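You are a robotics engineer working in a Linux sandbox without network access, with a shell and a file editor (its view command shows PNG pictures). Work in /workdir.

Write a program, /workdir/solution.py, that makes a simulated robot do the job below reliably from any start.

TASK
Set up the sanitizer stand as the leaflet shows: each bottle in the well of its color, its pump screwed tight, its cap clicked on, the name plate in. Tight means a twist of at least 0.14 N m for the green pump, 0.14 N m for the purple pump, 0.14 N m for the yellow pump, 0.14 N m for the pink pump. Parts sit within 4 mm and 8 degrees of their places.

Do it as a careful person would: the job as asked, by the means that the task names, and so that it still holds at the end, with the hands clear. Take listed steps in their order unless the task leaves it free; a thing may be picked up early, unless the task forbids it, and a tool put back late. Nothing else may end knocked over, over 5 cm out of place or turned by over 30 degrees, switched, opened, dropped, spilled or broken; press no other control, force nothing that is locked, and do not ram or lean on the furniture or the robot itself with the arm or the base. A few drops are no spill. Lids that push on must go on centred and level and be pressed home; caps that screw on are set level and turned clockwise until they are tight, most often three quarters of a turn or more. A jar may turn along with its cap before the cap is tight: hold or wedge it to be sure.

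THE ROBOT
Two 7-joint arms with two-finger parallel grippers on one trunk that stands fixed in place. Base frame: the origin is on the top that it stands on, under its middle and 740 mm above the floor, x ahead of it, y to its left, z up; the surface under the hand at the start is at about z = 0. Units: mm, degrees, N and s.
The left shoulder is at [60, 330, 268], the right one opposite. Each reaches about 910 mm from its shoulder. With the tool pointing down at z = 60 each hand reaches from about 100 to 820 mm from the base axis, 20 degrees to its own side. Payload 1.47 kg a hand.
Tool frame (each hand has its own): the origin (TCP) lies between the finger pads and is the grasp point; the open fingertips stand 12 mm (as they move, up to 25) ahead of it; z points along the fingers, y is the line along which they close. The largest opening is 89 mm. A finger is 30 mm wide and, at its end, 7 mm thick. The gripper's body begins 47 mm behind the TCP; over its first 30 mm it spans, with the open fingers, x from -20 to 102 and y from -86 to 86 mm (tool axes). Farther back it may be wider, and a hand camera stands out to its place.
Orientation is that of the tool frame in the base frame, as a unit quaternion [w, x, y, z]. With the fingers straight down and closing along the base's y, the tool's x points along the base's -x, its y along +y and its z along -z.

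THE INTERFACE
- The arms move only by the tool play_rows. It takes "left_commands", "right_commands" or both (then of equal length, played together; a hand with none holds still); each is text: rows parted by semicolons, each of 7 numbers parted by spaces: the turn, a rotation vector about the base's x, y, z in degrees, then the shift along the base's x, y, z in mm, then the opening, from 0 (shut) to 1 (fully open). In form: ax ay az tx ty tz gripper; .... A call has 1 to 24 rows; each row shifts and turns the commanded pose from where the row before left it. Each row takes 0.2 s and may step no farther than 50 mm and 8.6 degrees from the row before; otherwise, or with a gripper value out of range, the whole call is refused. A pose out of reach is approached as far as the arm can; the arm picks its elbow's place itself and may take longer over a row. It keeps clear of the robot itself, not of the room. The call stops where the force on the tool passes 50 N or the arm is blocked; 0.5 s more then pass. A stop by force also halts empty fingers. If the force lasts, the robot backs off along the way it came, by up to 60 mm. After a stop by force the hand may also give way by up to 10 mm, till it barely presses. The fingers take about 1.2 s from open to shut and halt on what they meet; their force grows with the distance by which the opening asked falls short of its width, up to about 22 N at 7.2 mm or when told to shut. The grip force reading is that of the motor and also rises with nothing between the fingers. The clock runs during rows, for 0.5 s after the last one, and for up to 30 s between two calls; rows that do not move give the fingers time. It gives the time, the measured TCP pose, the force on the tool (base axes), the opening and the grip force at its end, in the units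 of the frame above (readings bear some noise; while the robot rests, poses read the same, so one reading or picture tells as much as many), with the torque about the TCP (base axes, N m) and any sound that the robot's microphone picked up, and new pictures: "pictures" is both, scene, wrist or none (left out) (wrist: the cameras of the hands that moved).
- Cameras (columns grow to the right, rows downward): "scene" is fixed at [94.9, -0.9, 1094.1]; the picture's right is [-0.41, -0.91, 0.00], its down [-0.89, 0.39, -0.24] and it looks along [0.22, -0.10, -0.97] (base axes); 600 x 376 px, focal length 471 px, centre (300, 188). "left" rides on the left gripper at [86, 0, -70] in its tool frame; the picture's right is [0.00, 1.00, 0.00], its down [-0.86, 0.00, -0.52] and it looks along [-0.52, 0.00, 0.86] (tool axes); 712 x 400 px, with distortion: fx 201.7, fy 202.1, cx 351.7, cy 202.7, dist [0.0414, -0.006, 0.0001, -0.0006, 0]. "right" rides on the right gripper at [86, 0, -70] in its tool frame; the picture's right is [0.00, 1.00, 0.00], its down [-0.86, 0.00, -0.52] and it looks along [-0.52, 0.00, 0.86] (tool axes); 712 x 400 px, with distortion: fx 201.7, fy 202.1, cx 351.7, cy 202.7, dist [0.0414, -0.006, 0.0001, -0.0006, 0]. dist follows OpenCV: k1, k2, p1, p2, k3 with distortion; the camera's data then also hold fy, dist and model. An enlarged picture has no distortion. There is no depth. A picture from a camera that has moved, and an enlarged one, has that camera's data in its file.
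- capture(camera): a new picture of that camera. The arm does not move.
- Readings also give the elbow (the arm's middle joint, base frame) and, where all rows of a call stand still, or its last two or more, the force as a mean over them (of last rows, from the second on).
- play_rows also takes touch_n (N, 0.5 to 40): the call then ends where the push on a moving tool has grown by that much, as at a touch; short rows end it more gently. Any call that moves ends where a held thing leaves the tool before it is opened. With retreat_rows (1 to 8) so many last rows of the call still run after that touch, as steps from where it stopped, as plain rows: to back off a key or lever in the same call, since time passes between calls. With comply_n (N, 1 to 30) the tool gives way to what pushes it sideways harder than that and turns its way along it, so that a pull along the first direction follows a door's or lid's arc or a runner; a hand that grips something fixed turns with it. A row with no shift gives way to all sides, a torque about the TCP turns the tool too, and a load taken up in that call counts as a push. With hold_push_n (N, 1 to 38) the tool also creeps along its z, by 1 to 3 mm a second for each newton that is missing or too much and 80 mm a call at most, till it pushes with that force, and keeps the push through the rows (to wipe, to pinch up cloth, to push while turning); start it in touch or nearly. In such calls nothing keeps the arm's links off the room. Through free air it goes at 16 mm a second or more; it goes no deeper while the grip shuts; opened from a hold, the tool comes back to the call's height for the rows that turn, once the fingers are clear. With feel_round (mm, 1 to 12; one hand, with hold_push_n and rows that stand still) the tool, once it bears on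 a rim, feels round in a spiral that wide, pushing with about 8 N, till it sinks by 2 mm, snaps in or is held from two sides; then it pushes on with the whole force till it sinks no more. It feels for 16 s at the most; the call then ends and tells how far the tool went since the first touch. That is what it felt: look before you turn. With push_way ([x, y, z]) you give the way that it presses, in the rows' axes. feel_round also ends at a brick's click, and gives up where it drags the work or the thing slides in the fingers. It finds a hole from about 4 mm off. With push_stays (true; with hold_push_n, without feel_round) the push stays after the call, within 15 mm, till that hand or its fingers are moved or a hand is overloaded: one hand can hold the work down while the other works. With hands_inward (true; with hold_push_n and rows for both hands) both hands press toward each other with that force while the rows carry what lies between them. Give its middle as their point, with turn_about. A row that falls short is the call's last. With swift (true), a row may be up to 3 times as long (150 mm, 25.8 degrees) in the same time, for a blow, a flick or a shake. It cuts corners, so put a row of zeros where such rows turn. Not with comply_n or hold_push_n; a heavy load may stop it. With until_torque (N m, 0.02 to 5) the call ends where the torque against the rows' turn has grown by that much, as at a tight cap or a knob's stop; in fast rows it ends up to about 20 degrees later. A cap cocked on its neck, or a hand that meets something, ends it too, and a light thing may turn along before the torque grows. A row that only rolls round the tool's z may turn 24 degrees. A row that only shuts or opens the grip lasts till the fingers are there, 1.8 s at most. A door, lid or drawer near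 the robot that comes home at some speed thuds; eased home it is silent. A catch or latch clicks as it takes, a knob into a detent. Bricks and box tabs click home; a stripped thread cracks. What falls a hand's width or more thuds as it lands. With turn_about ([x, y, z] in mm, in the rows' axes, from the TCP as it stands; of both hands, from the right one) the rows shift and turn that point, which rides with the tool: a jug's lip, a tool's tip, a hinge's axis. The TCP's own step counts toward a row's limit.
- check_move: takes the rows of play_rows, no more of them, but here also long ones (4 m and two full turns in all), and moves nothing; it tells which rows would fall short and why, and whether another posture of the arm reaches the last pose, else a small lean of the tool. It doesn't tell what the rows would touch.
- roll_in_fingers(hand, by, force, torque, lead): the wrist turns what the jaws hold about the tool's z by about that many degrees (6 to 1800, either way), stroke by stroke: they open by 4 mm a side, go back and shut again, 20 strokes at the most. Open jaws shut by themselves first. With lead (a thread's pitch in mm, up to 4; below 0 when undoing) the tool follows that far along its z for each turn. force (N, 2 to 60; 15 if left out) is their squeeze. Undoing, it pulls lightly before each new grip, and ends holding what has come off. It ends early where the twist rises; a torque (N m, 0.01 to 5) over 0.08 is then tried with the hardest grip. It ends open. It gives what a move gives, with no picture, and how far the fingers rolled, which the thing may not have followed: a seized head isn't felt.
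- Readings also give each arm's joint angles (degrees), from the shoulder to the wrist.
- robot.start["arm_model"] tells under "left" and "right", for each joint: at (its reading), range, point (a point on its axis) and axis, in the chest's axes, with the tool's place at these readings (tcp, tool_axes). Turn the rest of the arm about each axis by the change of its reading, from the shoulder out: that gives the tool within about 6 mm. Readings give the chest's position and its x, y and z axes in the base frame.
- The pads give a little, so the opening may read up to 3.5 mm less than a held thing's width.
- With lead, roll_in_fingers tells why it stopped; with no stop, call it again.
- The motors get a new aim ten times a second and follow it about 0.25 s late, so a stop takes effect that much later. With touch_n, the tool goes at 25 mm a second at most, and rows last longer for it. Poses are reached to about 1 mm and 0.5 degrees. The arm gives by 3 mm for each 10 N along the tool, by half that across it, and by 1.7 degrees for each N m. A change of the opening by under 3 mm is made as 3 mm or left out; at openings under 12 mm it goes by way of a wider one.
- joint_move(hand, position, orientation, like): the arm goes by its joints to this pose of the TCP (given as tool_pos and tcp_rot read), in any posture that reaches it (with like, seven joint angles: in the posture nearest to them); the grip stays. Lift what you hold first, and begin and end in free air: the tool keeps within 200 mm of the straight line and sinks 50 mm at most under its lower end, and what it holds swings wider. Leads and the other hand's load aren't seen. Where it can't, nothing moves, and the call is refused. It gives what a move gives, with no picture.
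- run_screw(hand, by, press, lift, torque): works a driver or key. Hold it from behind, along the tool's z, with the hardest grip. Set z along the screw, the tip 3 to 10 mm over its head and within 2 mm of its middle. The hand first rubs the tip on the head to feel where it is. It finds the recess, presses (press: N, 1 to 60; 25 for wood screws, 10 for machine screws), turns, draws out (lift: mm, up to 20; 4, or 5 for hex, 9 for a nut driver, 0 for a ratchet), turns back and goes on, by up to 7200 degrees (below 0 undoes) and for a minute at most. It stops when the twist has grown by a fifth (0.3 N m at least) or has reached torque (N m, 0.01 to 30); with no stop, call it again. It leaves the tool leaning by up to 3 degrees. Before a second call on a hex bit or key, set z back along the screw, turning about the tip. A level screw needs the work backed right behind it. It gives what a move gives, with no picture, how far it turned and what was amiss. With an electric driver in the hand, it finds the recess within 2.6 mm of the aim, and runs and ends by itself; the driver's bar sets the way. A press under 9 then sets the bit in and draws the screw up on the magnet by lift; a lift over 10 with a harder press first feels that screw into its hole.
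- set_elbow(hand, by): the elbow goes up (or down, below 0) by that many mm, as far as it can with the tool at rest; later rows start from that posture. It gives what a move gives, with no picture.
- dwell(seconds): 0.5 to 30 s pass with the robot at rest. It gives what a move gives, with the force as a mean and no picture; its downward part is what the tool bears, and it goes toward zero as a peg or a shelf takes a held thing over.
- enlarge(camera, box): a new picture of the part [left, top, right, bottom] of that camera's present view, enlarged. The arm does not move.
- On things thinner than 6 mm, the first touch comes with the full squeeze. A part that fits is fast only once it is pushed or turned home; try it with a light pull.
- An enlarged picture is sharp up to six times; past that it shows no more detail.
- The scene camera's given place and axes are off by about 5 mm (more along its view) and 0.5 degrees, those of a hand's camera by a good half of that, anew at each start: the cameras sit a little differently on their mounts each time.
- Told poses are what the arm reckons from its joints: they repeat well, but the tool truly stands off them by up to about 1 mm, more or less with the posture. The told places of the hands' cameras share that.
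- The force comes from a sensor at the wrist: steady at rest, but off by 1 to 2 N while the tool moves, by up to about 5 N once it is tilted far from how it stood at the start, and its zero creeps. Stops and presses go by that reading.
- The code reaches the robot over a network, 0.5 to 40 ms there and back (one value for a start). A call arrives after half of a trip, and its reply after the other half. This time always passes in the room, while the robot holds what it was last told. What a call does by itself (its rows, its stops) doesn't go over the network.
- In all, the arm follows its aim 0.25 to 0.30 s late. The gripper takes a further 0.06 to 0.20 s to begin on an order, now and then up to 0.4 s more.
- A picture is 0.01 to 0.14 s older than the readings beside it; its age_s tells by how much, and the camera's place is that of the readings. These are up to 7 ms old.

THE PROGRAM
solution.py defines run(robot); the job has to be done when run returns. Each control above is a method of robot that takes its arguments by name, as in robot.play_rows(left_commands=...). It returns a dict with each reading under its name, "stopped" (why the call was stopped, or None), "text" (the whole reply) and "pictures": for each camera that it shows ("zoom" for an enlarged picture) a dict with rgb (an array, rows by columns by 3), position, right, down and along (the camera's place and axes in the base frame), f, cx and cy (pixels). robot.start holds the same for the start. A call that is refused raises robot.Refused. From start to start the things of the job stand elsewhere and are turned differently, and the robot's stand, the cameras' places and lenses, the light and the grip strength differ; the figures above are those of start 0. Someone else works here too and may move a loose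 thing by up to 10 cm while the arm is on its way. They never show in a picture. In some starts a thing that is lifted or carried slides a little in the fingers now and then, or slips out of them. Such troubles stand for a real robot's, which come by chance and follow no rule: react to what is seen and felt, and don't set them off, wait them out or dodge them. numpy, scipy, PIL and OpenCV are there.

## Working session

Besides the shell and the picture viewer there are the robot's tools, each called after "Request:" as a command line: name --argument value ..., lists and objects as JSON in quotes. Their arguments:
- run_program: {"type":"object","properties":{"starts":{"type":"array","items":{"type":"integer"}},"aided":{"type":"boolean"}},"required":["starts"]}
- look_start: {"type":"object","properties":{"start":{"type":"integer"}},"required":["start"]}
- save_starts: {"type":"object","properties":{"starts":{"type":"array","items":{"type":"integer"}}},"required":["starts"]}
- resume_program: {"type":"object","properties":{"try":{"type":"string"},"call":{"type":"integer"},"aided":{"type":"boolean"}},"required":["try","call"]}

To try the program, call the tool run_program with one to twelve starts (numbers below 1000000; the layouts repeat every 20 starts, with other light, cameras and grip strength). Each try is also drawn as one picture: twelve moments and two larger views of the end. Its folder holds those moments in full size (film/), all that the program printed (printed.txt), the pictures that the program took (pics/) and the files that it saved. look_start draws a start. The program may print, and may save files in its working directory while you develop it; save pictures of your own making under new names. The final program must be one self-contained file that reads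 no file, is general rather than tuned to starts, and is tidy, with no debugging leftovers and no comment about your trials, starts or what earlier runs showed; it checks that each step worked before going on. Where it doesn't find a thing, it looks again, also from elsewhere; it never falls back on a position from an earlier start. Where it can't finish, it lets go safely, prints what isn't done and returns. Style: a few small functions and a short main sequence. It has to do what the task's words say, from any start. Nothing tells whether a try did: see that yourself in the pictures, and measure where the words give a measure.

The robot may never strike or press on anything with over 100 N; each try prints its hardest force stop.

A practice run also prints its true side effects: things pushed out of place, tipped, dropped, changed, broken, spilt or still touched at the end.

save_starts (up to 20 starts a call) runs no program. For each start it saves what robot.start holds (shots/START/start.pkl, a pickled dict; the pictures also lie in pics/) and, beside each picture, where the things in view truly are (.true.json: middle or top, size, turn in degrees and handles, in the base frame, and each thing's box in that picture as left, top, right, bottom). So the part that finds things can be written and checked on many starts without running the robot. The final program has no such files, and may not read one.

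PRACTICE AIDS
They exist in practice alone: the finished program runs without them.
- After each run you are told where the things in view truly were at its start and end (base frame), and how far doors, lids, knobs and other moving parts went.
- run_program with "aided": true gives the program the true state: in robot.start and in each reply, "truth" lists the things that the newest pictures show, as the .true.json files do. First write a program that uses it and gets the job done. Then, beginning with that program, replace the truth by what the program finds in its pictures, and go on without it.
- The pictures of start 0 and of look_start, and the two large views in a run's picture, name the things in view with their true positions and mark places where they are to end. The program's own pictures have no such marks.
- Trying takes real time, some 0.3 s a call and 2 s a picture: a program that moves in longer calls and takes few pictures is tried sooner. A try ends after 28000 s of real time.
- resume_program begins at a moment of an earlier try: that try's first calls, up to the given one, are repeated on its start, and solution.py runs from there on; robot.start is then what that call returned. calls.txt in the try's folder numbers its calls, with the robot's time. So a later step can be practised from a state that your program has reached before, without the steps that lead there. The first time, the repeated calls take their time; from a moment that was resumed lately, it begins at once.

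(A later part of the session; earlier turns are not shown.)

```bash
cd /workdir && cat src/h_work.py src/i_job.py
```

```text
# ---------------------------------------------------------------- taking and putting


class Handler(Scout):
    """Takes parts up and puts them down."""

    def __init__(self, robot):
        super().__init__(robot)
        self.failures, self.doubtful = Counter(), set()

    def loose(self, *but):
        """The parts that lie about, neither on the stand nor in a hand."""
        but = [*but, *self.world.load(self.world.stand), *(arm.held for arm in self.arms)]
        return [thing for thing in self.world.parts.values() if thing not in but]

    def choose(self, thing, takes, puts):
        """The arm and the plan by which to take a part so that it can be put down afterwards."""
        for arm in self.arms_for(thing.middle) if puts else ():
            self.make_way(arm)
            later = {}
            for daring in (0, 0.5, 1):
                for plan in self.drafts(arm, *split(puts[:400]), daring):
                    grasp = id(puts[plan.choice].grasp)
                    later[grasp] = min(plan.cost + 3 * self.failures[thing.key, grasp], later.get(grasp, np.inf))
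            ways = sorted((way._replace(cost=way.cost + later[id(way.grasp)]) for way in takes
                           if id(way.grasp) in later), key=lambda way: way.cost)
            plan = self.plan(arm, *split(ways[:30])) or len(ways) > 30 and self.plan(arm, *split(ways[:500]))
            if plan:
                return arm, ways[plan.choice], plan
        return None

    def pick(self, thing, find):
        """Takes a part up so that it can be put down in one of the ways that find gives.
        Returns the arm that holds it, or None if there is no such grasp."""
        takes = ways_to_take(self.world, thing)
        choice = self.choose(thing, takes, find(self.world, thing, grasps_in(takes)))
        if choice:
            self.take(thing, *choice)
        return choice and choice[0]

    def take(self, thing, arm, way, plan):
        world, before, width = self.world, thing.inverse, way.grasp.width
        if way.grasp.cost >= MAKESHIFT:
            self.doubtful.add(thing.key)
        self.travel(arm, [way.path], plan=plan)
        self.grip(arm, width + PLAY)
        count = len(world.parts)
        world.check_near(self.picture(arm), self.loose(thing))
        if world.refit(thing, [self.zoom(arm, thing.outskirts(20))], world.settle(thing)) > 6:
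            world.lose(thing)
        if len(world.parts) < count:
            raise Setback("something has been moved")
        path = thing.pose @ before @ way.path
        blocked = any(self.glide(arm, pose, touch_n=6) for pose in path[1:])
        if not blocked or norm(difference(arm.pose, path[3])) < 3:
            self.grip(arm, 0)
        if grips(arm.gap, width):
            arm.held, arm.hold, arm.width = thing, inv(way.grasp.tool), width
            if (giver := self.other(arm)).held:
                self.release(giver, np.array([giver.pose @ shift(-60 * Z)]))
        else:
            self.grip(arm, width + PLAY)
            world.lose(thing)
        self.withdraw(arm, path)
        if not arm.held:
            self.failures[thing.key, id(way.grasp)] += 1
            raise Setback(f"the fingers did not get the {thing}")

    def withdraw(self, arm, path):
        """Goes back along a path, from as far as the tool has come on it."""
        come = norm(path[:, :3, 3] - path[0, :3, 3], axis=1) < norm(arm.pose[:3, 3] - path[0, :3, 3]) - 8
        for pose in path[come][::-1]:
            if self.glide(arm, pose, 15) and not arm.held:
                self.glide(arm, pose, 15)

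    def measure_hold(self, arm, doubt):
        """Looks how a part sits in the fingers, and tells how far it has slid. If it seems to have,
        or in doubt, the other hand's camera looks from the side as well."""
        thing, pivot, other = arm.held, arm.pose @ shift(15 * Z), self.other(arm)
        pictures, others = [self.zoom(arm, thing.outskirts(12))], self.world.obstacles(thing)
        found = track(thing, pictures, others, SLIDING, pivot)
        if doubt or found.quality < 0.4 or found.thing.distance(thing) > 2.5:
            with suppress(Setback):
                self.view(other, thing.middle, pictures, thing)
                pictures.append(self.zoom(other, thing.outskirts(30)))
            self.make_way(arm)
            starts = [pivot @ spin(turn * Y) @ inv(pivot) @ shift(-drop * Z) @ thing.pose
                      for turn in range(-30, 31, 10) for drop in (0, 8)]
            found = best_fit(fit(thing.at(pose), pictures, others, 4 * np.array(SLIDING), (10, 6, 4, 3.5), pivot)
                             for pose in starts)
        slid, arm.hold = found.thing.distance(thing), inv(arm.pose) @ found.thing.pose
        thing.place(found.thing.pose)
        return slid

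    def bring(self, arm, find, doubt=False):
        """Carries the held part to above where it is to go. Returns the path that leads down."""
        self.make_way(arm)
        for turn in range(4):
            if arm.held:
                ways, hold = find(self.world, arm.held, [Grasp(inv(arm.hold), arm.width, 0, -1.5)])[:200], arm.hold
                path = ways[self.travel(arm, *split(ways))].path
                if arm.held and self.measure_hold(arm, doubt and not turn) < 6 and arm.held:
                    return path @ hold @ inv(arm.hold)
        raise Setback("the part does not stay in the fingers")

    def lower(self, arm, path, force=4):
        """Follows a path down until the part bears on something. Tells how far above its end that is."""
        if not any(self.glide(arm, pose, touch_n=force) for pose in path[:3] if pose[2, 3] < arm.pose[2, 3] + 6):
            self.glide(arm, shift(-8 * Z) @ path[3], 2.5, touch_n=force)
        return arm.pose[2, 3] - path[3, 2, 3]

    def release(self, arm, path):
        arm.held = None
        self.grip(arm, arm.width + PLAY)
        self.withdraw(arm, path)

    def put_aside(self, arm):
        path = self.bring(arm, ways_aside)
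        self.lower(arm, path, 3)
        self.release(arm, path)

    def let_go(self):
        """Puts what is held down at a free place or, failing that, right below the hand."""
        for arm in self.arms:
            with suppress(Setback):
                if arm.held:
                    self.put_aside(arm)
            if arm.held:
                path = np.linspace(arm.pose, shift(-arm.pose[2, 3] * Z) @ arm.pose, 4)
                self.lower(arm, path, 3)
                self.release(arm, path)


# ---------------------------------------------------------------- the job

TWIST, PUSH = pinch(0 * Z, 32, 4, 0), pinch(CAP_TOP * Z, 0, -6, 0)
STROKE, TIGHT, AMPLY_TIGHT, TRIES = 180.0, 0.18, 0.23, 12
# How far above its seat a part may come to bear once it is in, and when it has met a rim.
BEARING = {"bottle": (6, 30), "pump": (4, 30), "cap": (4, 22), "plate": (7, 20)}
HOPS = [1.3 * heading(a) for a in (0, 180, 60, 240, 120, 300)] + [2.6 * heading(a) for a in range(15, 1080, 108)]


class Worker(Handler):
    """Fits the parts to the stand."""

    def __init__(self, robot):
        super().__init__(robot)
        self.done, self.tries = set(), Counter()

    def review(self):
        """Finds the stand anew, and checks that all that was put on it is still there."""
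        world, stand = self.world, self.world.stand
        *_, pictures = [], *self.views_of(stand.middle + 30 * Z, 2)
        if world.refit(stand, pictures[1::2], STANDING) == np.inf:
            world.move(stand, world.find_stand(pictures).pose)
        for thing in world.load(stand):
            self.check(thing, pictures[1::2])

    def check(self, thing, pictures):
        """Whether a part is in its place, as far as the pictures tell."""
        if self.world.compare(thing, pictures, STANDING)[1] > 8:
            self.world.lose(thing)
            self.done.discard(thing.key)
        return thing.key in self.world.parts

    def aim(self, arm, thing, path):
        """Corrects a path to a part's place by a look at the stand. Also tells how far that has moved."""
        world, before = self.world, self.world.stand.inverse
        pictures = [self.picture(arm), self.zoom(arm, thing.at(shift(-30 * Z) @ world.goal(thing)).outskirts(45))]
        distance = world.refit(world.stand, pictures, STANDING)
        return world.stand.pose @ before @ path, distance

    def feel_in(self, arm, aimed):
        """Lowers the held part. Where it meets a rim, it is tried a little to each side.
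        Returns the last path, and how far above its end the part bears."""
        path, height = aimed, self.lower(arm, aimed)
        for hop in HOPS:
            if arm.held and BEARING[arm.held.kind][0] < height < BEARING[arm.held.kind][1]:
                path = shift(hop) @ aimed
                self.glide(arm, shift(unit(path[2, :3, 3] - path[3, :3, 3]) * (height + 6)) @ path[3], 3)
                height = self.lower(arm, path)
        return path, height

    def insert(self, arm):
        """Puts the held part in its place. A cap that bears on the pump's very top is upside down."""
        thing = arm.held
        for _ in range(3):
            path, surprise = self.aim(arm, thing, self.bring(arm, ways_to_goal, thing.key in self.doubtful))
            if not surprise > 6:
                path, height = self.feel_in(arm, path)
                if not arm.held or -7 < height <= BEARING[thing.kind][0]:
                    return self.leave(arm, thing, path)
                self.withdraw(arm, path)
                self.doubtful.add(thing.key)
                if thing.kind == "cap" and height > BEARING["cap"][1]:
                    arm.hold = arm.hold @ UPSIDE_DOWN["cap"]
            self.review()
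        raise Setback(f"the {thing} does not go in")

    def leave(self, arm, thing, path):
        """Lets go of a part in its place, and sees that it stays there."""
        snapped = arm.held and thing.kind == "cap" and self.press(arm, 20)
        self.release(arm, path)
        thing.place(shift(THREAD * (thing.kind == "pump") * Z) @ self.world.goal(thing))
        self.world.add(thing)
        if not self.check(thing, [self.zoom(arm, thing.outskirts(20))]):
            raise Setback(f"the {thing} is not in its place")
        if snapped:
            self.done.add(thing.key)

    def press(self, arm, force):
        """Presses down, and tells whether something snapped."""
        return "heard" in self.play(arm, [(0, 0, 0, 0, 0, -1)] * 20, touch_n=force)["text"]

    def reach_down(self, thing, grasp, rolls=()):
        """Brings a hand from above to a pose at a seated part. Returns the arm and its path."""
        paths, costs = split(find_ways(self.world, thing, [self.world.goal(thing)], [grasp]))
        rolled = np.concatenate([paths] + [paths[:, 3:] @ spin(roll * Z) for roll in rolls], 1)
        for arm in self.arms_for(thing.middle):
            self.make_way(arm)
            if plan := self.plan(arm, rolled, costs):
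                path = paths[self.travel(arm, rolled, costs, plan)]
                self.grip(arm, grasp.width + PLAY)
                path, _ = self.aim(arm, thing, path)
                if not any(self.glide(arm, pose, touch_n=6) for pose in path[::3]):
                    return arm, path
                self.withdraw(arm, path)
                break
        self.review()
        raise Setback(f"no hand gets to the {thing}")

    def screw(self, pump):
        """Runs a pump down with a light grip, half a turn at a time, and tightens it with a firm one."""
        arm, path = self.reach_down(pump, TWIST, np.arange(30, STROKE + 31, 30))
        twist = 0.0
        for _ in range(9):
            self.roll(arm, 20 - (difference(arm.pose, path[3])[2] + 20) % 360)
            self.glide(arm, path[3])
            self.grip(arm, TWIST.width - 4)
            if self.roll(arm, STROKE, hold_push_n=3, until_torque=0.07):
                twist = self.tighten(arm)
            self.grip(arm, TWIST.width + PLAY)
            if twist > TIGHT:
                break
        self.glide(arm, shift((path[0] - path[3])[:3, 3]) @ arm.pose)
        pump.place(self.world.goal(pump))
        if not self.check(pump, [self.zoom(arm, pump.outskirts(20))]) or twist <= TIGHT:
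            raise Setback(f"the {pump} does not get tight")
        print(f"The {pump} holds a twist of {twist:.2f} N m.")

    def tighten(self, arm):
        """Turns on by degrees with the full grip. Tells the greatest steady twist."""
        self.grip(arm, TWIST.width + PLAY)
        rest, twist = arm.torque[2], 0.0
        self.grip(arm, 0)
        for _ in range(16):
            if twist < AMPLY_TIGHT:
                self.roll(arm, 2)
                twist = max(twist, arm.torque[2] - rest)
        return twist

    def roll(self, arm, turn, **options):
        count = int(abs(turn) / 23) + 1
        rows = [np.append(arm.pose[:3, 2] * turn / count, 0 * X)] * count
        return abs(turn) > 0.9 and self.play(arm, rows, **options)["stopped"]

    def click(self, cap):
        """Presses a cap home with the fingertips."""
        arm, path = self.reach_down(cap, PUSH)
        home = self.press(arm, 26) or arm.pose[2, 3] < path[3, 2, 3] - 5
        self.withdraw(arm, path)
        if not home:
            raise Setback(f"the {cap} does not click on")

    def make_room(self, thing):
        """Moves a part to where it can be taken better, or else a part that is in its way."""
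        free = ways_to_goal(self.world, thing, GRASPS[thing.kind])
        spot = placed_balls(thing.pose if free else self.world.goal(thing), BALLS[thing.kind])
        gaps = {other: clearance([other], spot, 100) for other in self.loose()}
        for other in sorted(gaps, key=gaps.get):
            if gaps[other] < 90 and (arm := self.pick(other, ways_aside)):
                return self.put_aside(arm)
        self.world.lose(thing)
        raise Setback(f"there is no room for the fingers at the {thing}")

    def fetch(self, thing):
        """Takes a part up for its place. A plate that lies flat has to pass from one hand to the other."""
        arm = self.pick(thing, ways_to_goal)
        if not arm and thing.kind == "plate" and (giver := self.pick(thing, ways_to_offer)):
            self.bring(giver, ways_to_offer)
            if not (arm := self.pick(thing, ways_to_goal)):
                raise Setback("the other hand does not get to the plate")
        return arm

    def advance(self, thing):
        """Makes a part fast in its place. If it cannot be taken, it waits once, and then room is made."""
        if not self.world.seated(thing):
            if not (arm := self.fetch(thing)):
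                return self.tries[thing.key] > 1 and self.make_room(thing)
            self.insert(arm)
        if thing.kind in SEATS and thing.key not in self.done:
            (self.screw if thing.kind == "pump" else self.click)(thing)
        return self.done.add(thing.key)

    def fit_all(self, kind):
        """Fits all parts of a kind. One that gives trouble waits until the others have had their turn."""
        beneath = {"pump": "bottle", "cap": "pump"}.get(kind)
        while keys := [key for key in PARTS if key[0] == kind and key not in self.done and self.tries[key] < TRIES
                       and (not beneath or (beneath, key[1]) in self.done)]:
            key = min(keys, key=self.tries.__getitem__)
            self.tries[key] += 1
            try:
                self.find_lost()
                if key in self.world.parts:
                    self.advance(self.world.parts[key])
            except Setback as setback:
                print(f"Setback: {setback}.")
                self.let_go()

    def finish(self):
        """Puts down what is still held, takes both hands away and tells what is not done."""
        self.let_go()
        for arm in self.arms:
            with suppress(Setback):
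                self.park(arm)
        undone = [f"{colour} {kind}" for kind, colour in PARTS if (kind, colour) not in self.done]
        print("Not done: " + ", ".join(undone) if undone else "The stand is set up.")


def run(robot):
    worker = Worker(robot)
    worker.survey()
    for _ in range(3):
        for kind in ("bottle", "pump", "cap", "plate"):
            worker.fit_all(kind)
        worker.review()
        if len(worker.done) == len(PARTS):
            break
    worker.finish()
```

```bash
cd /workdir && cat src/d_vision.py src/d_world.py
```

```text
# ---------------------------------------------------------------- pictures and fitting

# Middle and half width of the hue, and the saturation, once a picture is balanced to grey.
TINTS = {"green": (130, 50, 0.3), "purple": (262, 30, 0.36), "yellow": (54, 11.5, 0.56),
         "pink": (330, 32, 0.3), "teal": (195, 45, 0.18), "wood": (45, 22, 0.24)}
Edges = namedtuple("Edges", "points normals offsets weights")
Fit = namedtuple("Fit", "thing quality count")
# How far a thing may be expected to have turned about, and shifted along, each axis.
FREE, UPRIGHT, LEVEL = (30, 30, 30, 30, 30, 30), (0, 0, 30, 30, 30, 1), (0, 0, 30, 30, 30, 0)
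NEARBY, LYING, STANDING = (4, 4, 4, 3, 3, 3), (4, 4, 4, 3, 3, 0), (0, 0, 3, 2.5, 2.5, 0)
SLIDING, MOUNT = (0, 4, 0, 2, 0, 3), (0.3, 0.3, 0.3, 0.3, 0.3, 0.3)


def grey_gains(rgb):
    """The channel gains that make the gripper's shell, and all that looks like it, grey."""
    pixels = cv2.blur(rgb.astype(np.float32), (5, 5))[::4, ::4]
    grey = unit(np.median(pixels[-4:, 70:108], axis=(0, 1)))
    pixels = unit(pixels[(pixels.min(2) > 50) & (pixels.max(2) < 250)])
    for _ in range(5):
        grey = np.average(pixels, 0, np.exp(-(norm(pixels - grey, axis=1) / 0.035) ** 2) + 1e-9)
    return grey.max() / grey


def tint_of(rgb, tint):
    """How well each pixel matches a tint, from 0 to 1."""
    hue, saturation, value = cv2.split(cv2.cvtColor(rgb.astype(np.float32), cv2.COLOR_RGB2HSV))
    if tint == "dark":
        return np.clip(2.5 * (1 - value / (value.max(1, keepdims=True) + 1)), 0, 1)
    if tint == "grey":
        most = saturation.max(1, keepdims=True)
        return np.clip((most - saturation) / np.maximum(0.5 * most, 0.13), 0, 1)
    middle, width, full = TINTS[tint]
    off = np.abs((hue - middle + 180) % 360 - 180) / width
    full = full * np.where(value > 250, 0.6, 1 + 12 / (value + 1))
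    return np.clip(saturation / full, 0, 1) * np.clip(3 - 2.5 * off, 0, 1)


class Picture:
    """A hand camera's picture, balanced and free of distortion."""

    def __init__(self, data, arm, arms):
        self.lens = np.array([[data["f"], 0, data["cx"]], [0, data.get("fy", data["f"]), data["cy"]], [0, 0, 1]])
        self.rgb = np.clip(data["rgb"] * arm.gains, 0, 255).astype(np.uint8)
        if data.get("dist") is not None:
            self.rgb = cv2.remap(self.rgb, *cv2.initUndistortRectifyMap(
                self.lens, np.array(data["dist"]), None, self.lens, self.rgb.shape[1::-1], cv2.CV_32FC1),
                cv2.INTER_CUBIC)
        self.arm, self.tool = arm, arm.pose
        self.locate()
        self.patches = {}
        balls = np.vstack([MAST] + [b[0] for a in arms for b in a.balls(a.joints[None], loaded=False)])
        self.free = self.beside(balls) & (ndimage.minimum_filter(self.rgb.max(2), 5) > 0)

    def locate(self):
        self.pose = self.tool @ self.arm.mount @ CAMERA
        self.eye = self.pose[:3, 3]

    def beside(self, balls):
        """The pixels that none of the balls covers."""
        height, width = self.rgb.shape[:2]
        far = norm(balls[:, :3] - self.eye, axis=1)
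        balls, far = balls[far > balls[:, 3] + 25], far[far > balls[:, 3] + 25]
        rays = self.rays(np.stack(np.meshgrid(np.arange(2, width + 2, 4), np.arange(2, height + 2, 4)), -1))
        cones = (balls[:, :3] - self.eye).T / np.sqrt(far ** 2 - (balls[:, 3] + 2) ** 2)
        free = (rays.astype(np.float32) @ cones.astype(np.float32)).max(-1) < 1
        return np.kron(free, np.ones((4, 4), bool))[:height, :width]

    def rays(self, pixels):
        return unit(np.insert(pixels, 2, 1, axis=-1) @ (self.pose[:3, :3] @ inv(self.lens)).T)

    def project(self, points):
        seen = (points - self.eye) @ self.pose[:3, :3] @ self.lens.T
        return np.where(seen[..., 2:] > 5, seen[..., :2] / np.maximum(seen[..., 2:], 5), -1e4).astype(np.float32)

    def sample(self, image, points):
        """The image's values at a two-dimensional array of points; zero beyond its rim."""
        return cv2.remap(image.astype(np.uint8, copy=False), self.project(points), None, cv2.INTER_LINEAR)

    def shows(self, points):
        return self.sample(self.free.view(np.uint8), points) > 0

    def frames(self, corners):
        """Whether a solid lies in front of the camera and at least partly within the picture."""
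        pixels = self.project(corners)
        return pixels.min() > -5e3 and (pixels.max(0) > 0).all() and (pixels.min(0) < self.free.shape[::-1]).all()

    def unexplained(self, tint, things):
        """The patches of a tint that none of the things accounts for, and the pixels that they do."""
        if tint not in self.patches:
            self.patches[tint] = (tint_of(cv2.blur(self.rgb, (3, 3)), tint) > 0.6) & self.free
        known = np.zeros(self.free.shape, np.uint8)
        for thing in things:
            for piece in (piece for piece in thing.pieces if piece.tint == tint):
                corners = placed(thing.pose, piece.corners)
                if self.frames(corners):
                    cv2.fillConvexPoly(known, cv2.convexHull(self.project(corners)).astype(np.int32), 1)
        known = cv2.dilate(known, np.ones((9, 9))) > 0
        patches = (self.patches[tint] & ~known).astype(np.uint8)
        outlines = cv2.findContours(patches, cv2.RETR_EXTERNAL, cv2.CHAIN_APPROX_SIMPLE)[0]
        return [cv2.convexHull(line) for line in outlines if cv2.contourArea(line) > 40], known

    def outline(self, corners):
        """Points along the outline of a convex solid, and the ways out of it across the sight lines."""
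        hull = corners[cv2.convexHull(self.project(corners), returnPoints=False)[:, 0]]
        sides = np.roll(hull, -1, 0) - hull
        marks = np.concatenate([[0], np.cumsum(norm(np.cross(sides, unit(hull - self.eye)), axis=1))])
        count = int(3 * np.sqrt(marks[-1])) + 1
        share, side = np.modf(np.interp((np.arange(count) + 0.5) / count * marks[-1], marks, range(len(marks))))
        side = side.astype(int) % len(hull)
        points = hull[side] + share[:, None] * sides[side]
        return points, unit(np.cross(sides[side], points - self.eye))

    def edges(self, points, normals, tint, reach):
        """How far along each normal the outline really lies, and how much to trust that."""
        steps = np.linspace(-1.3, 1.3, 41) * reach
        rgb = self.sample(self.rgb, points[:, None] + normals[:, None] * steps[:, None]).astype(np.float32)
        pixel = norm(points[0] - self.eye) / self.lens[0, 0]
        blur = max(1, 0.7 * pixel / (steps[1] - steps[0]))
        if tint == "line":
            smooth, gap = ndimage.gaussian_filter1d(rgb, blur, 1), int(3.5 / (steps[1] - steps[0])) + 1
            wide = np.pad(smooth, ((0, 0), (gap, gap), (0, 0)), "edge")
            both = ((smooth - wide[:, :-2 * gap]) * (smooth - wide[:, 2 * gap:])).sum(2)
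            score = clear = np.sqrt(np.maximum(both, 0)) / 30
        else:
            shade = unit(rgb + 20) if tint in COLOURS else rgb
            score = clear = norm(ndimage.gaussian_filter1d(shade, blur, 1, 1), axis=2) * blur / 10
            if tint != "white":
                inside = tint_of(rgb, "dark" if tint == "teal" else tint)
                clear = -ndimage.gaussian_filter1d(inside, 2 * blur, 1, 1) * 8 * blur
                score = score * np.clip(clear, 0, 0.7)
        best = (score * (1 - 0.3 * (steps / reach) ** 2))[:, 3:-3].argmax(1) + 3
        found = clear[np.arange(len(best)), best] > 0.45
        return Edges(points, normals, steps[best], found / np.hypot(0.6, pixel))


def hidden(eye, points, things, tint=None, own=None):
    """Which points lie behind a piece of the things, or in line with a piece of the same tint."""
    covered, far = np.zeros(len(points), bool), norm(points - eye, axis=1)
    pieces = [(thing, piece) for thing in things for piece in thing.pieces]
    bounds = np.concatenate([thing.bounds for thing in things])
    centres, radii = bounds[:, :3] - eye, bounds[:, 3]
    near = ((points - eye) / far[:, None] @ centres.T) ** 2 > (centres ** 2).sum(1) - radii ** 2
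    for i in np.flatnonzero(near.any(0) & (radii < 1000)):
        thing, piece = pieces[i]
        if piece is not own:
            limit = np.inf if piece.tint == tint and tint in TINTS else 1 - 5 / far
            covered |= piece.entry(placed(thing.inverse, eye)[0], placed(thing.inverse, points), 0.7) < limit
    return covered


def measure(things, pictures, others, reach):
    """The edges that the pictures show near the outlines of the things."""
    found = [Edges(np.zeros((0, 3)), np.zeros((0, 3)), np.zeros(0), np.zeros(0))]
    pieces = [(thing, piece) for thing in things for piece in thing.pieces + MARKS.get(thing.kind, [])]
    for picture, (thing, piece) in itertools.product(pictures, pieces):
        corners = placed(thing.pose, piece.corners)
        if piece.tint and picture.frames(corners):
            points, normals = picture.outline(corners)
            sides = points[:, None] + normals[:, None] * [[-2], [2]]
            glaring = (picture.sample(picture.rgb, sides) > 245).all((1, 2)) & (piece.tint not in TINTS)
            seen = picture.shows(sides).all(1) & ~glaring
            if seen.any():
                seen[seen] = ~hidden(picture.eye, points[seen], [*things, *others], piece.tint, piece)
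            if seen.any():
                found.append(picture.edges(points[seen], normals[seen], piece.tint, reach))
    return Edges(*map(np.concatenate, zip(*found)))


def leverage(edges, pose):
    """How far each edge moves for a turn about, and a shift along, each axis of a pose."""
    moments = np.radians(np.cross(edges.points - pose[:3, 3], edges.normals))
    return np.hstack([moments @ pose[:3, :3], edges.normals @ pose[:3, :3]])


def adjust(slopes, offsets, weights, back, freedom, reach):
    """The change that explains the offsets best, with outliers ignored and a pull toward back."""
    change, stiffness = np.zeros(len(back)), (np.array(freedom) + 1e-4) ** -2
    for scale in reach * np.array([1, 0.5, 0.3, 0.2, 0.2, 0.2]):
        trusted = slopes.T * (weights / (1 + ((offsets - slopes @ change) / scale) ** 2)) ** 2 / 10
        change = np.linalg.solve(trusted @ slopes + np.diag(stiffness), trusted @ offsets + back * stiffness)
    return change


def fit(thing, pictures, others, freedom, reaches=(12, 6, 3.5), pivot=None, load=()):
    """Moves a model and its load onto their outlines, as freely as is given for each turn and shift of the pivot.
    Returns it, the share of its outline that is borne out, and how many points of that were in view."""
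    pivot = shift(thing.pose[:3, 3]) if pivot is None else pivot
    first, motion = inv(pivot) @ thing.pose, np.eye(4)
    for reach in reaches:
        carried = [part.at(pivot @ motion @ inv(pivot) @ part.pose) for part in load]
        edges = measure([thing, *carried], pictures, others, reach)
        slopes = leverage(edges, pivot @ shift(motion[:3, 3]))
        change = adjust(slopes, *edges[2:], difference(motion, np.eye(4)), freedom, reach)
        motion = moved(motion, change)
        thing = thing.at(pivot @ motion @ first)
    near = (edges.weights > 0) * np.exp(-((edges.offsets - slopes @ change) * edges.weights / 2) ** 2)
    return Fit(thing, near.sum() / (len(near) + 3), len(near))


def track(thing, pictures, others, freedom, pivot=None, load=()):
    """Fits a thing near its last place, unless one farther off explains the pictures clearly better."""
    near = fit(thing, pictures, others, freedom, (4, 3.5), pivot, load)
    far = fit(thing, pictures, others, 6 * np.array(freedom), (12, 8, 5, 3.5), pivot, load)
    return far if far.quality * min(1, (far.count + 10) / (near.count + 10)) > near.quality + 0.1 else near


def mount_by_fingers(picture):
    """How far a camera sits off its place on the hand, from where it sees the open fingers."""
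    picture.free[:] = True
    fingers = fit(Thing("fingers", pose=picture.tool), [picture], [], (0, 0, 0, 9, 9, 9), (9, 6, 4, 3, 2))[0]
    return inv(fingers.pose) @ picture.tool


def calibrate(arms, things, pictures, others):
    """Corrects how the cameras sit, so that all pictures agree on where the things stand."""
    count, first = len(arms) + len(things), [arm.mount for arm in arms]
    for reach in (5, 3):
        rows = []
        for (i, thing), picture in itertools.product(enumerate(things, len(arms)), pictures):
            edges = measure([thing], [picture], [other for other in others if other is not thing], reach)
            slopes = np.zeros((len(edges.points), count, 6))
            slopes[:, i] = leverage(edges, shift(thing.pose[:3, 3]))
            slopes[:, arms.index(picture.arm)] = -leverage(edges, picture.tool)
            rows.append((slopes.reshape(-1, 6 * count), *edges[2:]))
        back = np.zeros((count, 6))
        back[:len(arms)] = [difference(arm.mount, mount) for arm, mount in zip(arms, first)]
        changes = adjust(*map(np.concatenate, zip(*rows)), back.ravel(),
                         MOUNT * len(arms) + LEVEL * len(things), reach).reshape(-1, 6)
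        for arm, change in zip(arms, changes):
            arm.mount = moved(arm.mount, change)
        for thing, change in zip(things, changes[len(arms):]):
            thing.place(moved(thing.pose, change))
        for picture in pictures:
            picture.locate()


# ---------------------------------------------------------------- what stands where

CELL = 4.0
BENCH = np.stack(np.meshgrid(np.arange(0, 900, CELL), np.arange(-1100, 1100, CELL), 0, indexing="ij"), -1)[:, :, 0]
PARTS = [*itertools.product(("bottle", "pump", "cap"), COLOURS), ("plate", "teal")]


def bare_wood(pictures):
    """A map of the bench: for each cell, the share of the pictures that show wood there."""
    seen = np.array([picture.shows(BENCH) for picture in pictures])
    wood = seen * [tint_of(picture.sample(picture.rgb, BENCH), "wood") for picture in pictures]
    return (wood.sum(0) / np.maximum(seen.sum(0), 1)).astype(np.float32)


def footprints(wood, half_x, half_y, yaws, allowed=True, open_back=False):
    """The poses of the rectangles that stand out best from the wood."""
    span = np.arange(-60, 61) * CELL
    cells, matches = np.stack(np.meshgrid(span, span, 0, indexing="ij"), -1)[:, :, 0], []
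    for yaw in yaws:
        x, y, _ = np.moveaxis(cells @ spin(yaw * Z)[:3, :3], -1, 0)
        outside = np.maximum(np.abs(x) - half_x, np.abs(y) - half_y)
        pattern = outside * np.exp(-(outside / 7) ** 2) * ((y < 0) | (not open_back))
        matches.append((cv2.filter2D(wood, -1, pattern) * allowed).ravel())
    matches, places = np.array(matches), BENCH.reshape(-1, 3)
    for _ in range(8):
        turn, cell = np.unravel_index(matches.argmax(), matches.shape)
        yield shift(places[cell]) @ spin(yaws[turn] * Z)
        matches[:, norm(places - places[cell], axis=1) < 25] = 0


def best_fit(fits):
    return max(fits, key=lambda result: result.quality, default=Fit(None, 0, 0))


def right_way_up(plate, pictures):
    """The plate, turned so that its lettering lies in its upper half."""
    lines = placed(plate.pose, [[(x, 0, z) for x in range(-45, 46)] for z in (14, 26)])
    lower, upper = sum(picture.sample(picture.rgb, lines).std(1).sum(1) for picture in pictures)
    return plate if upper > lower else plate.at(plate.pose @ UPSIDE_DOWN["plate"])


class World:
    """All that has been seen: the room, the stand and the loose parts."""

    def __init__(self):
        self.room = [Thing("wall"), Thing("wall", pose=frame(-330 * X, X, Y)), Thing("mast")]
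        self.parts, self.lost, self.trays, self.unexplored = {}, {}, [], []
        self.low = self.high = self.stand = self.leaflet = None

    def obstacles(self, *but):
        return [thing for thing in [*self.room, *self.unexplored, *self.parts.values()] if thing not in but]

    def find_walls(self, pictures):
        """The bench stands in a corner, with walls along its right and its far edge."""
        wood = ndimage.binary_opening((bare_wood(pictures) > 0.7) & (BENCH[..., 0] > 100), np.ones((9, 9)))
        self.low, self.high = BENCH[wood].min(0) * Y, BENCH[wood].max(0) + 200 * Z
        self.room += [Thing("wall", pose=frame(self.low - 5, Y)), Thing("wall", pose=frame(self.high - 20, -X, Y))]
        self.unexplored = [Thing("wall", pose=shift(150 * Z)),
                           Thing("wall", pose=frame((self.high[0] - 230) * X, heading(180, 36), Y))]

    def find_stand(self, pictures):
        stands = [Thing("stand", pose=deck @ spin(yaw * Z) @ shift(11 * Y))
                  for deck in footprints(bare_wood(pictures), 130, 51, range(0, 180, 3)) for yaw in (0, 180)]
        return best_fit(fit(stand, pictures, [], LEVEL, load=[part.at(stand.pose @ self.stand.inverse @ part.pose)
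                                                              for part in self.load(self.stand)])
                        for stand in stands).thing

    def find_furniture(self, pictures):
        wood = bare_wood(pictures)
        foot = next(footprints(wood, 210, 40, [-90], BENCH[..., 0] > self.high[0] - 250, True))
        self.leaflet = Thing("leaflet", pose=frame(placed(foot, -40 * Y)[0], heading(180, 36), -Y))
        self.stand = self.find_stand(pictures)
        for kind, side in (("rack", -1), ("tray", 1)):
            beside = side * (BENCH[..., 1] - self.stand.pose[1, 3]) > 150
            pose = next(footprints(wood, 135, 160, range(-120, -59, 2), beside))
            self.trays.append(fit(Thing(kind, pose=pose), pictures, self.room, LEVEL, (8, 5))[0])
        self.room += [self.leaflet, *self.trays, self.stand]
        self.unexplored = []

    def floor(self, point):
        """The height of the table or tray under a point."""
        return 4.0 * any(box_distance(tray, placed(inv(tray.pose), point * (X + Y) + Z))[0] < 0 for tray in self.trays)

    def settle(self, thing):
        """Sets a part that nearly rests on the bench exactly on it. Tells how freely it may be fitted."""
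        at, (x, _, z) = thing.pose[:3, 3], thing.pose[:3, :3].T
        upright = thing.kind != "pump" and abs(z[2]) > 0.99
        pose = frame(at, z * Z, x) if upright else thing.pose
        height = placed(pose, thing.pieces[0].corners)[:, 2].min() - self.floor(thing.middle)
        if abs(height) > 4.5 or thing.kind == "plate" and upright:
            return NEARBY
        thing.place(shift(-height * Z) @ pose)
        return STANDING if upright else LYING

    def goal(self, thing):
        """Where a part belongs."""
        x, y = (0, SLOT_Y) if thing.kind == "plate" else (WELLS[thing.colour], 0)
        return self.stand.pose @ shift((x, y, DECK + SEATS.get(thing.kind, 0)))

    def seated(self, thing):
        """Whether a part is in its place, even if it is not yet fast."""
        off = inv(self.goal(thing)) @ thing.pose
        return off[2, 2] > 0.97 and norm(off[:3, 3]) < {"pump": 16, "cap": 9}.get(thing.kind, 7)

    def load(self, thing):
        return [part for part in self.parts.values() if thing is self.stand and self.seated(part)]

    def sightings(self, tint, pictures):
        """The points at which unexplained patches of a tint meet, the likeliest first."""
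        things, points, maps = self.obstacles(), [np.zeros((0, 3))], []
        for picture in pictures:
            patches, known = picture.unexplained(tint, things)
            votes = (known | ~picture.free).astype(np.uint8)
            for patch in patches:
                moments = cv2.moments(patch)
                ray = picture.rays(np.array([moments["m10"], moments["m01"]]) / moments["m00"])
                line = picture.eye + np.outer(np.arange(4, 160, 4) - picture.eye[2], ray / min(ray[2], -0.01))
                printed = hidden(picture.eye, line[:1], [self.leaflet])[0]
                cv2.fillConvexPoly(votes, patch, 1 if printed else 2)
                beside = np.clip(line - self.high, 0, 250 * Y)
                points.append(line[(box_distance(self, line - beside) <= 0) & ~printed])
            maps.append(cv2.GaussianBlur(votes * 100, (0, 0), picture.lens[0, 0] / 100))
        points, found = np.vstack(points)[:30000], []
        if len(points):
            votes = sum((picture.sample(votes, points[None])[0] / 100 - 1) * picture.shows(points[None])[0]
                        * ~hidden(picture.eye, points, things) for picture, votes in zip(pictures, maps))
            while votes.max() > 1 and len(found) < 5:
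                found.append(points[votes.argmax()])
                votes[norm(points - found[-1], axis=1) < 35] = 0
        return found

    def sharpest(self, point, pictures, own=None, count=6):
        """The pictures that show a point best, no two of them from one place."""
        chosen, things = [], self.obstacles(own)
        for picture in sorted(pictures, key=lambda p: norm(p.eye - point) / p.lens[0, 0]):
            if (len(chosen) < count and picture.shows(point[None, None]).all()
                    and all(norm(picture.eye - other.eye) > 10 for other in chosen)
                    and not hidden(picture.eye, point[None], things)[0]):
                chosen.append(picture)
        return chosen

    def guesses(self, kind, point, toppled):
        """The poses from which to fit a part that was sighted at a point, and how freely."""
        foot, guesses = shift((*point[:2], self.floor(point))), []
        yaws = {"bottle": (0, 30, 60), "pump": (), "cap": (0,), "plate": range(0, 180, 15)}[kind]
        for yaw, offset in itertools.product(yaws, (-35, 0, 35) if kind == "plate" else (0,)):
            guesses.append((foot @ spin(yaw * Z) @ shift(offset * X), UPRIGHT))
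        if toppled or kind == "pump":
            yaws = range(0, 180, 15) if kind == "plate" else range(0, 360, 45)
            axes = [heading(yaw, rise) for yaw in yaws for rise in (5, -40, 50)] + [heading(0, 89)]
            guesses += [(frame(point, axis, np.cross(axis, Z)) @ shift(-MIDDLES[kind] * Z), FREE) for axis in axes]
        return guesses

    def identify(self, kinds, colour, point, pictures):
        """The part that best explains a sighting, and how well."""
        things, pictures, fits = self.obstacles(), self.sharpest(point, pictures), []
        for kind in kinds if len(pictures) > 1 else ():
            rough = [(fit(Thing(kind, colour, pose), pictures[:3], [], freedom, (14, 8)), freedom)
                     for pose, freedom in self.guesses(kind, point, (kind, colour) in self.lost)]
            for result, freedom in sorted(rough, key=lambda pair: -pair[0].quality)[:len(rough) // 8 + 1]:
                fits.append(fit(result.thing, pictures, things, freedom, (10, 6, 4, 3.5)))
        return best_fit(result for result in fits if result.thing.outskirts(0)[:, 2].min() > -16)

    def search(self, wanted, pictures, qualities=(0.6, 0.5)):
        """Looks for the wanted parts among all that the known things do not account for."""
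        for needed, colour in itertools.product(qualities, (*COLOURS, "teal")):
            tried = []
            while kinds := [kind for kind, tint in wanted if tint == colour and (kind, tint) not in self.parts]:
                points = [p for p in self.sightings(colour, pictures) if all(norm(p - q) > 20 for q in tried)]
                if not points:
                    break
                tried.append(points[0])
                thing, quality, _ = self.identify(kinds, colour, points[0], pictures)
                if quality > needed:
                    self.add(right_way_up(thing, pictures) if colour == "teal" and thing.key in self.lost else thing)

    def add(self, thing):
        self.settle(thing)
        self.parts[thing.key] = thing
        self.lost.pop(thing.key, None)

    def lose(self, thing):
        self.lost[thing.key] = self.parts.pop(thing.key, thing)

    def compare(self, thing, pictures, freedom):
        """A thing's pose in the pictures and how far it has moved: inf if it is gone, nan if they do not tell."""
        load = self.load(thing)
        found = track(thing, pictures, self.obstacles(thing, *load), freedom, load=load)
        if found.count < 20 or found.quality < 0.45:
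            return thing.pose, np.inf if found.count >= 20 and found.quality < 0.25 else np.nan
        return found.thing.pose, found.thing.distance(thing)

    def refit(self, thing, pictures, freedom):
        pose, distance = self.compare(thing, pictures, freedom)
        self.move(thing, pose)
        return distance

    def move(self, thing, pose):
        for part in self.load(thing):
            part.place(pose @ thing.inverse @ part.pose)
        thing.place(pose)

    def check_near(self, picture, things):
        """Loses the parts that a picture ought to show from near by, but does not show where they were."""
        for thing in things:
            if norm(thing.middle - picture.eye) < 280:
                found = fit(thing, [picture], self.obstacles(thing), NEARBY, (6, 4.5))
                if found.count > 18 and found.quality < 0.2:
                    self.lose(thing)
```

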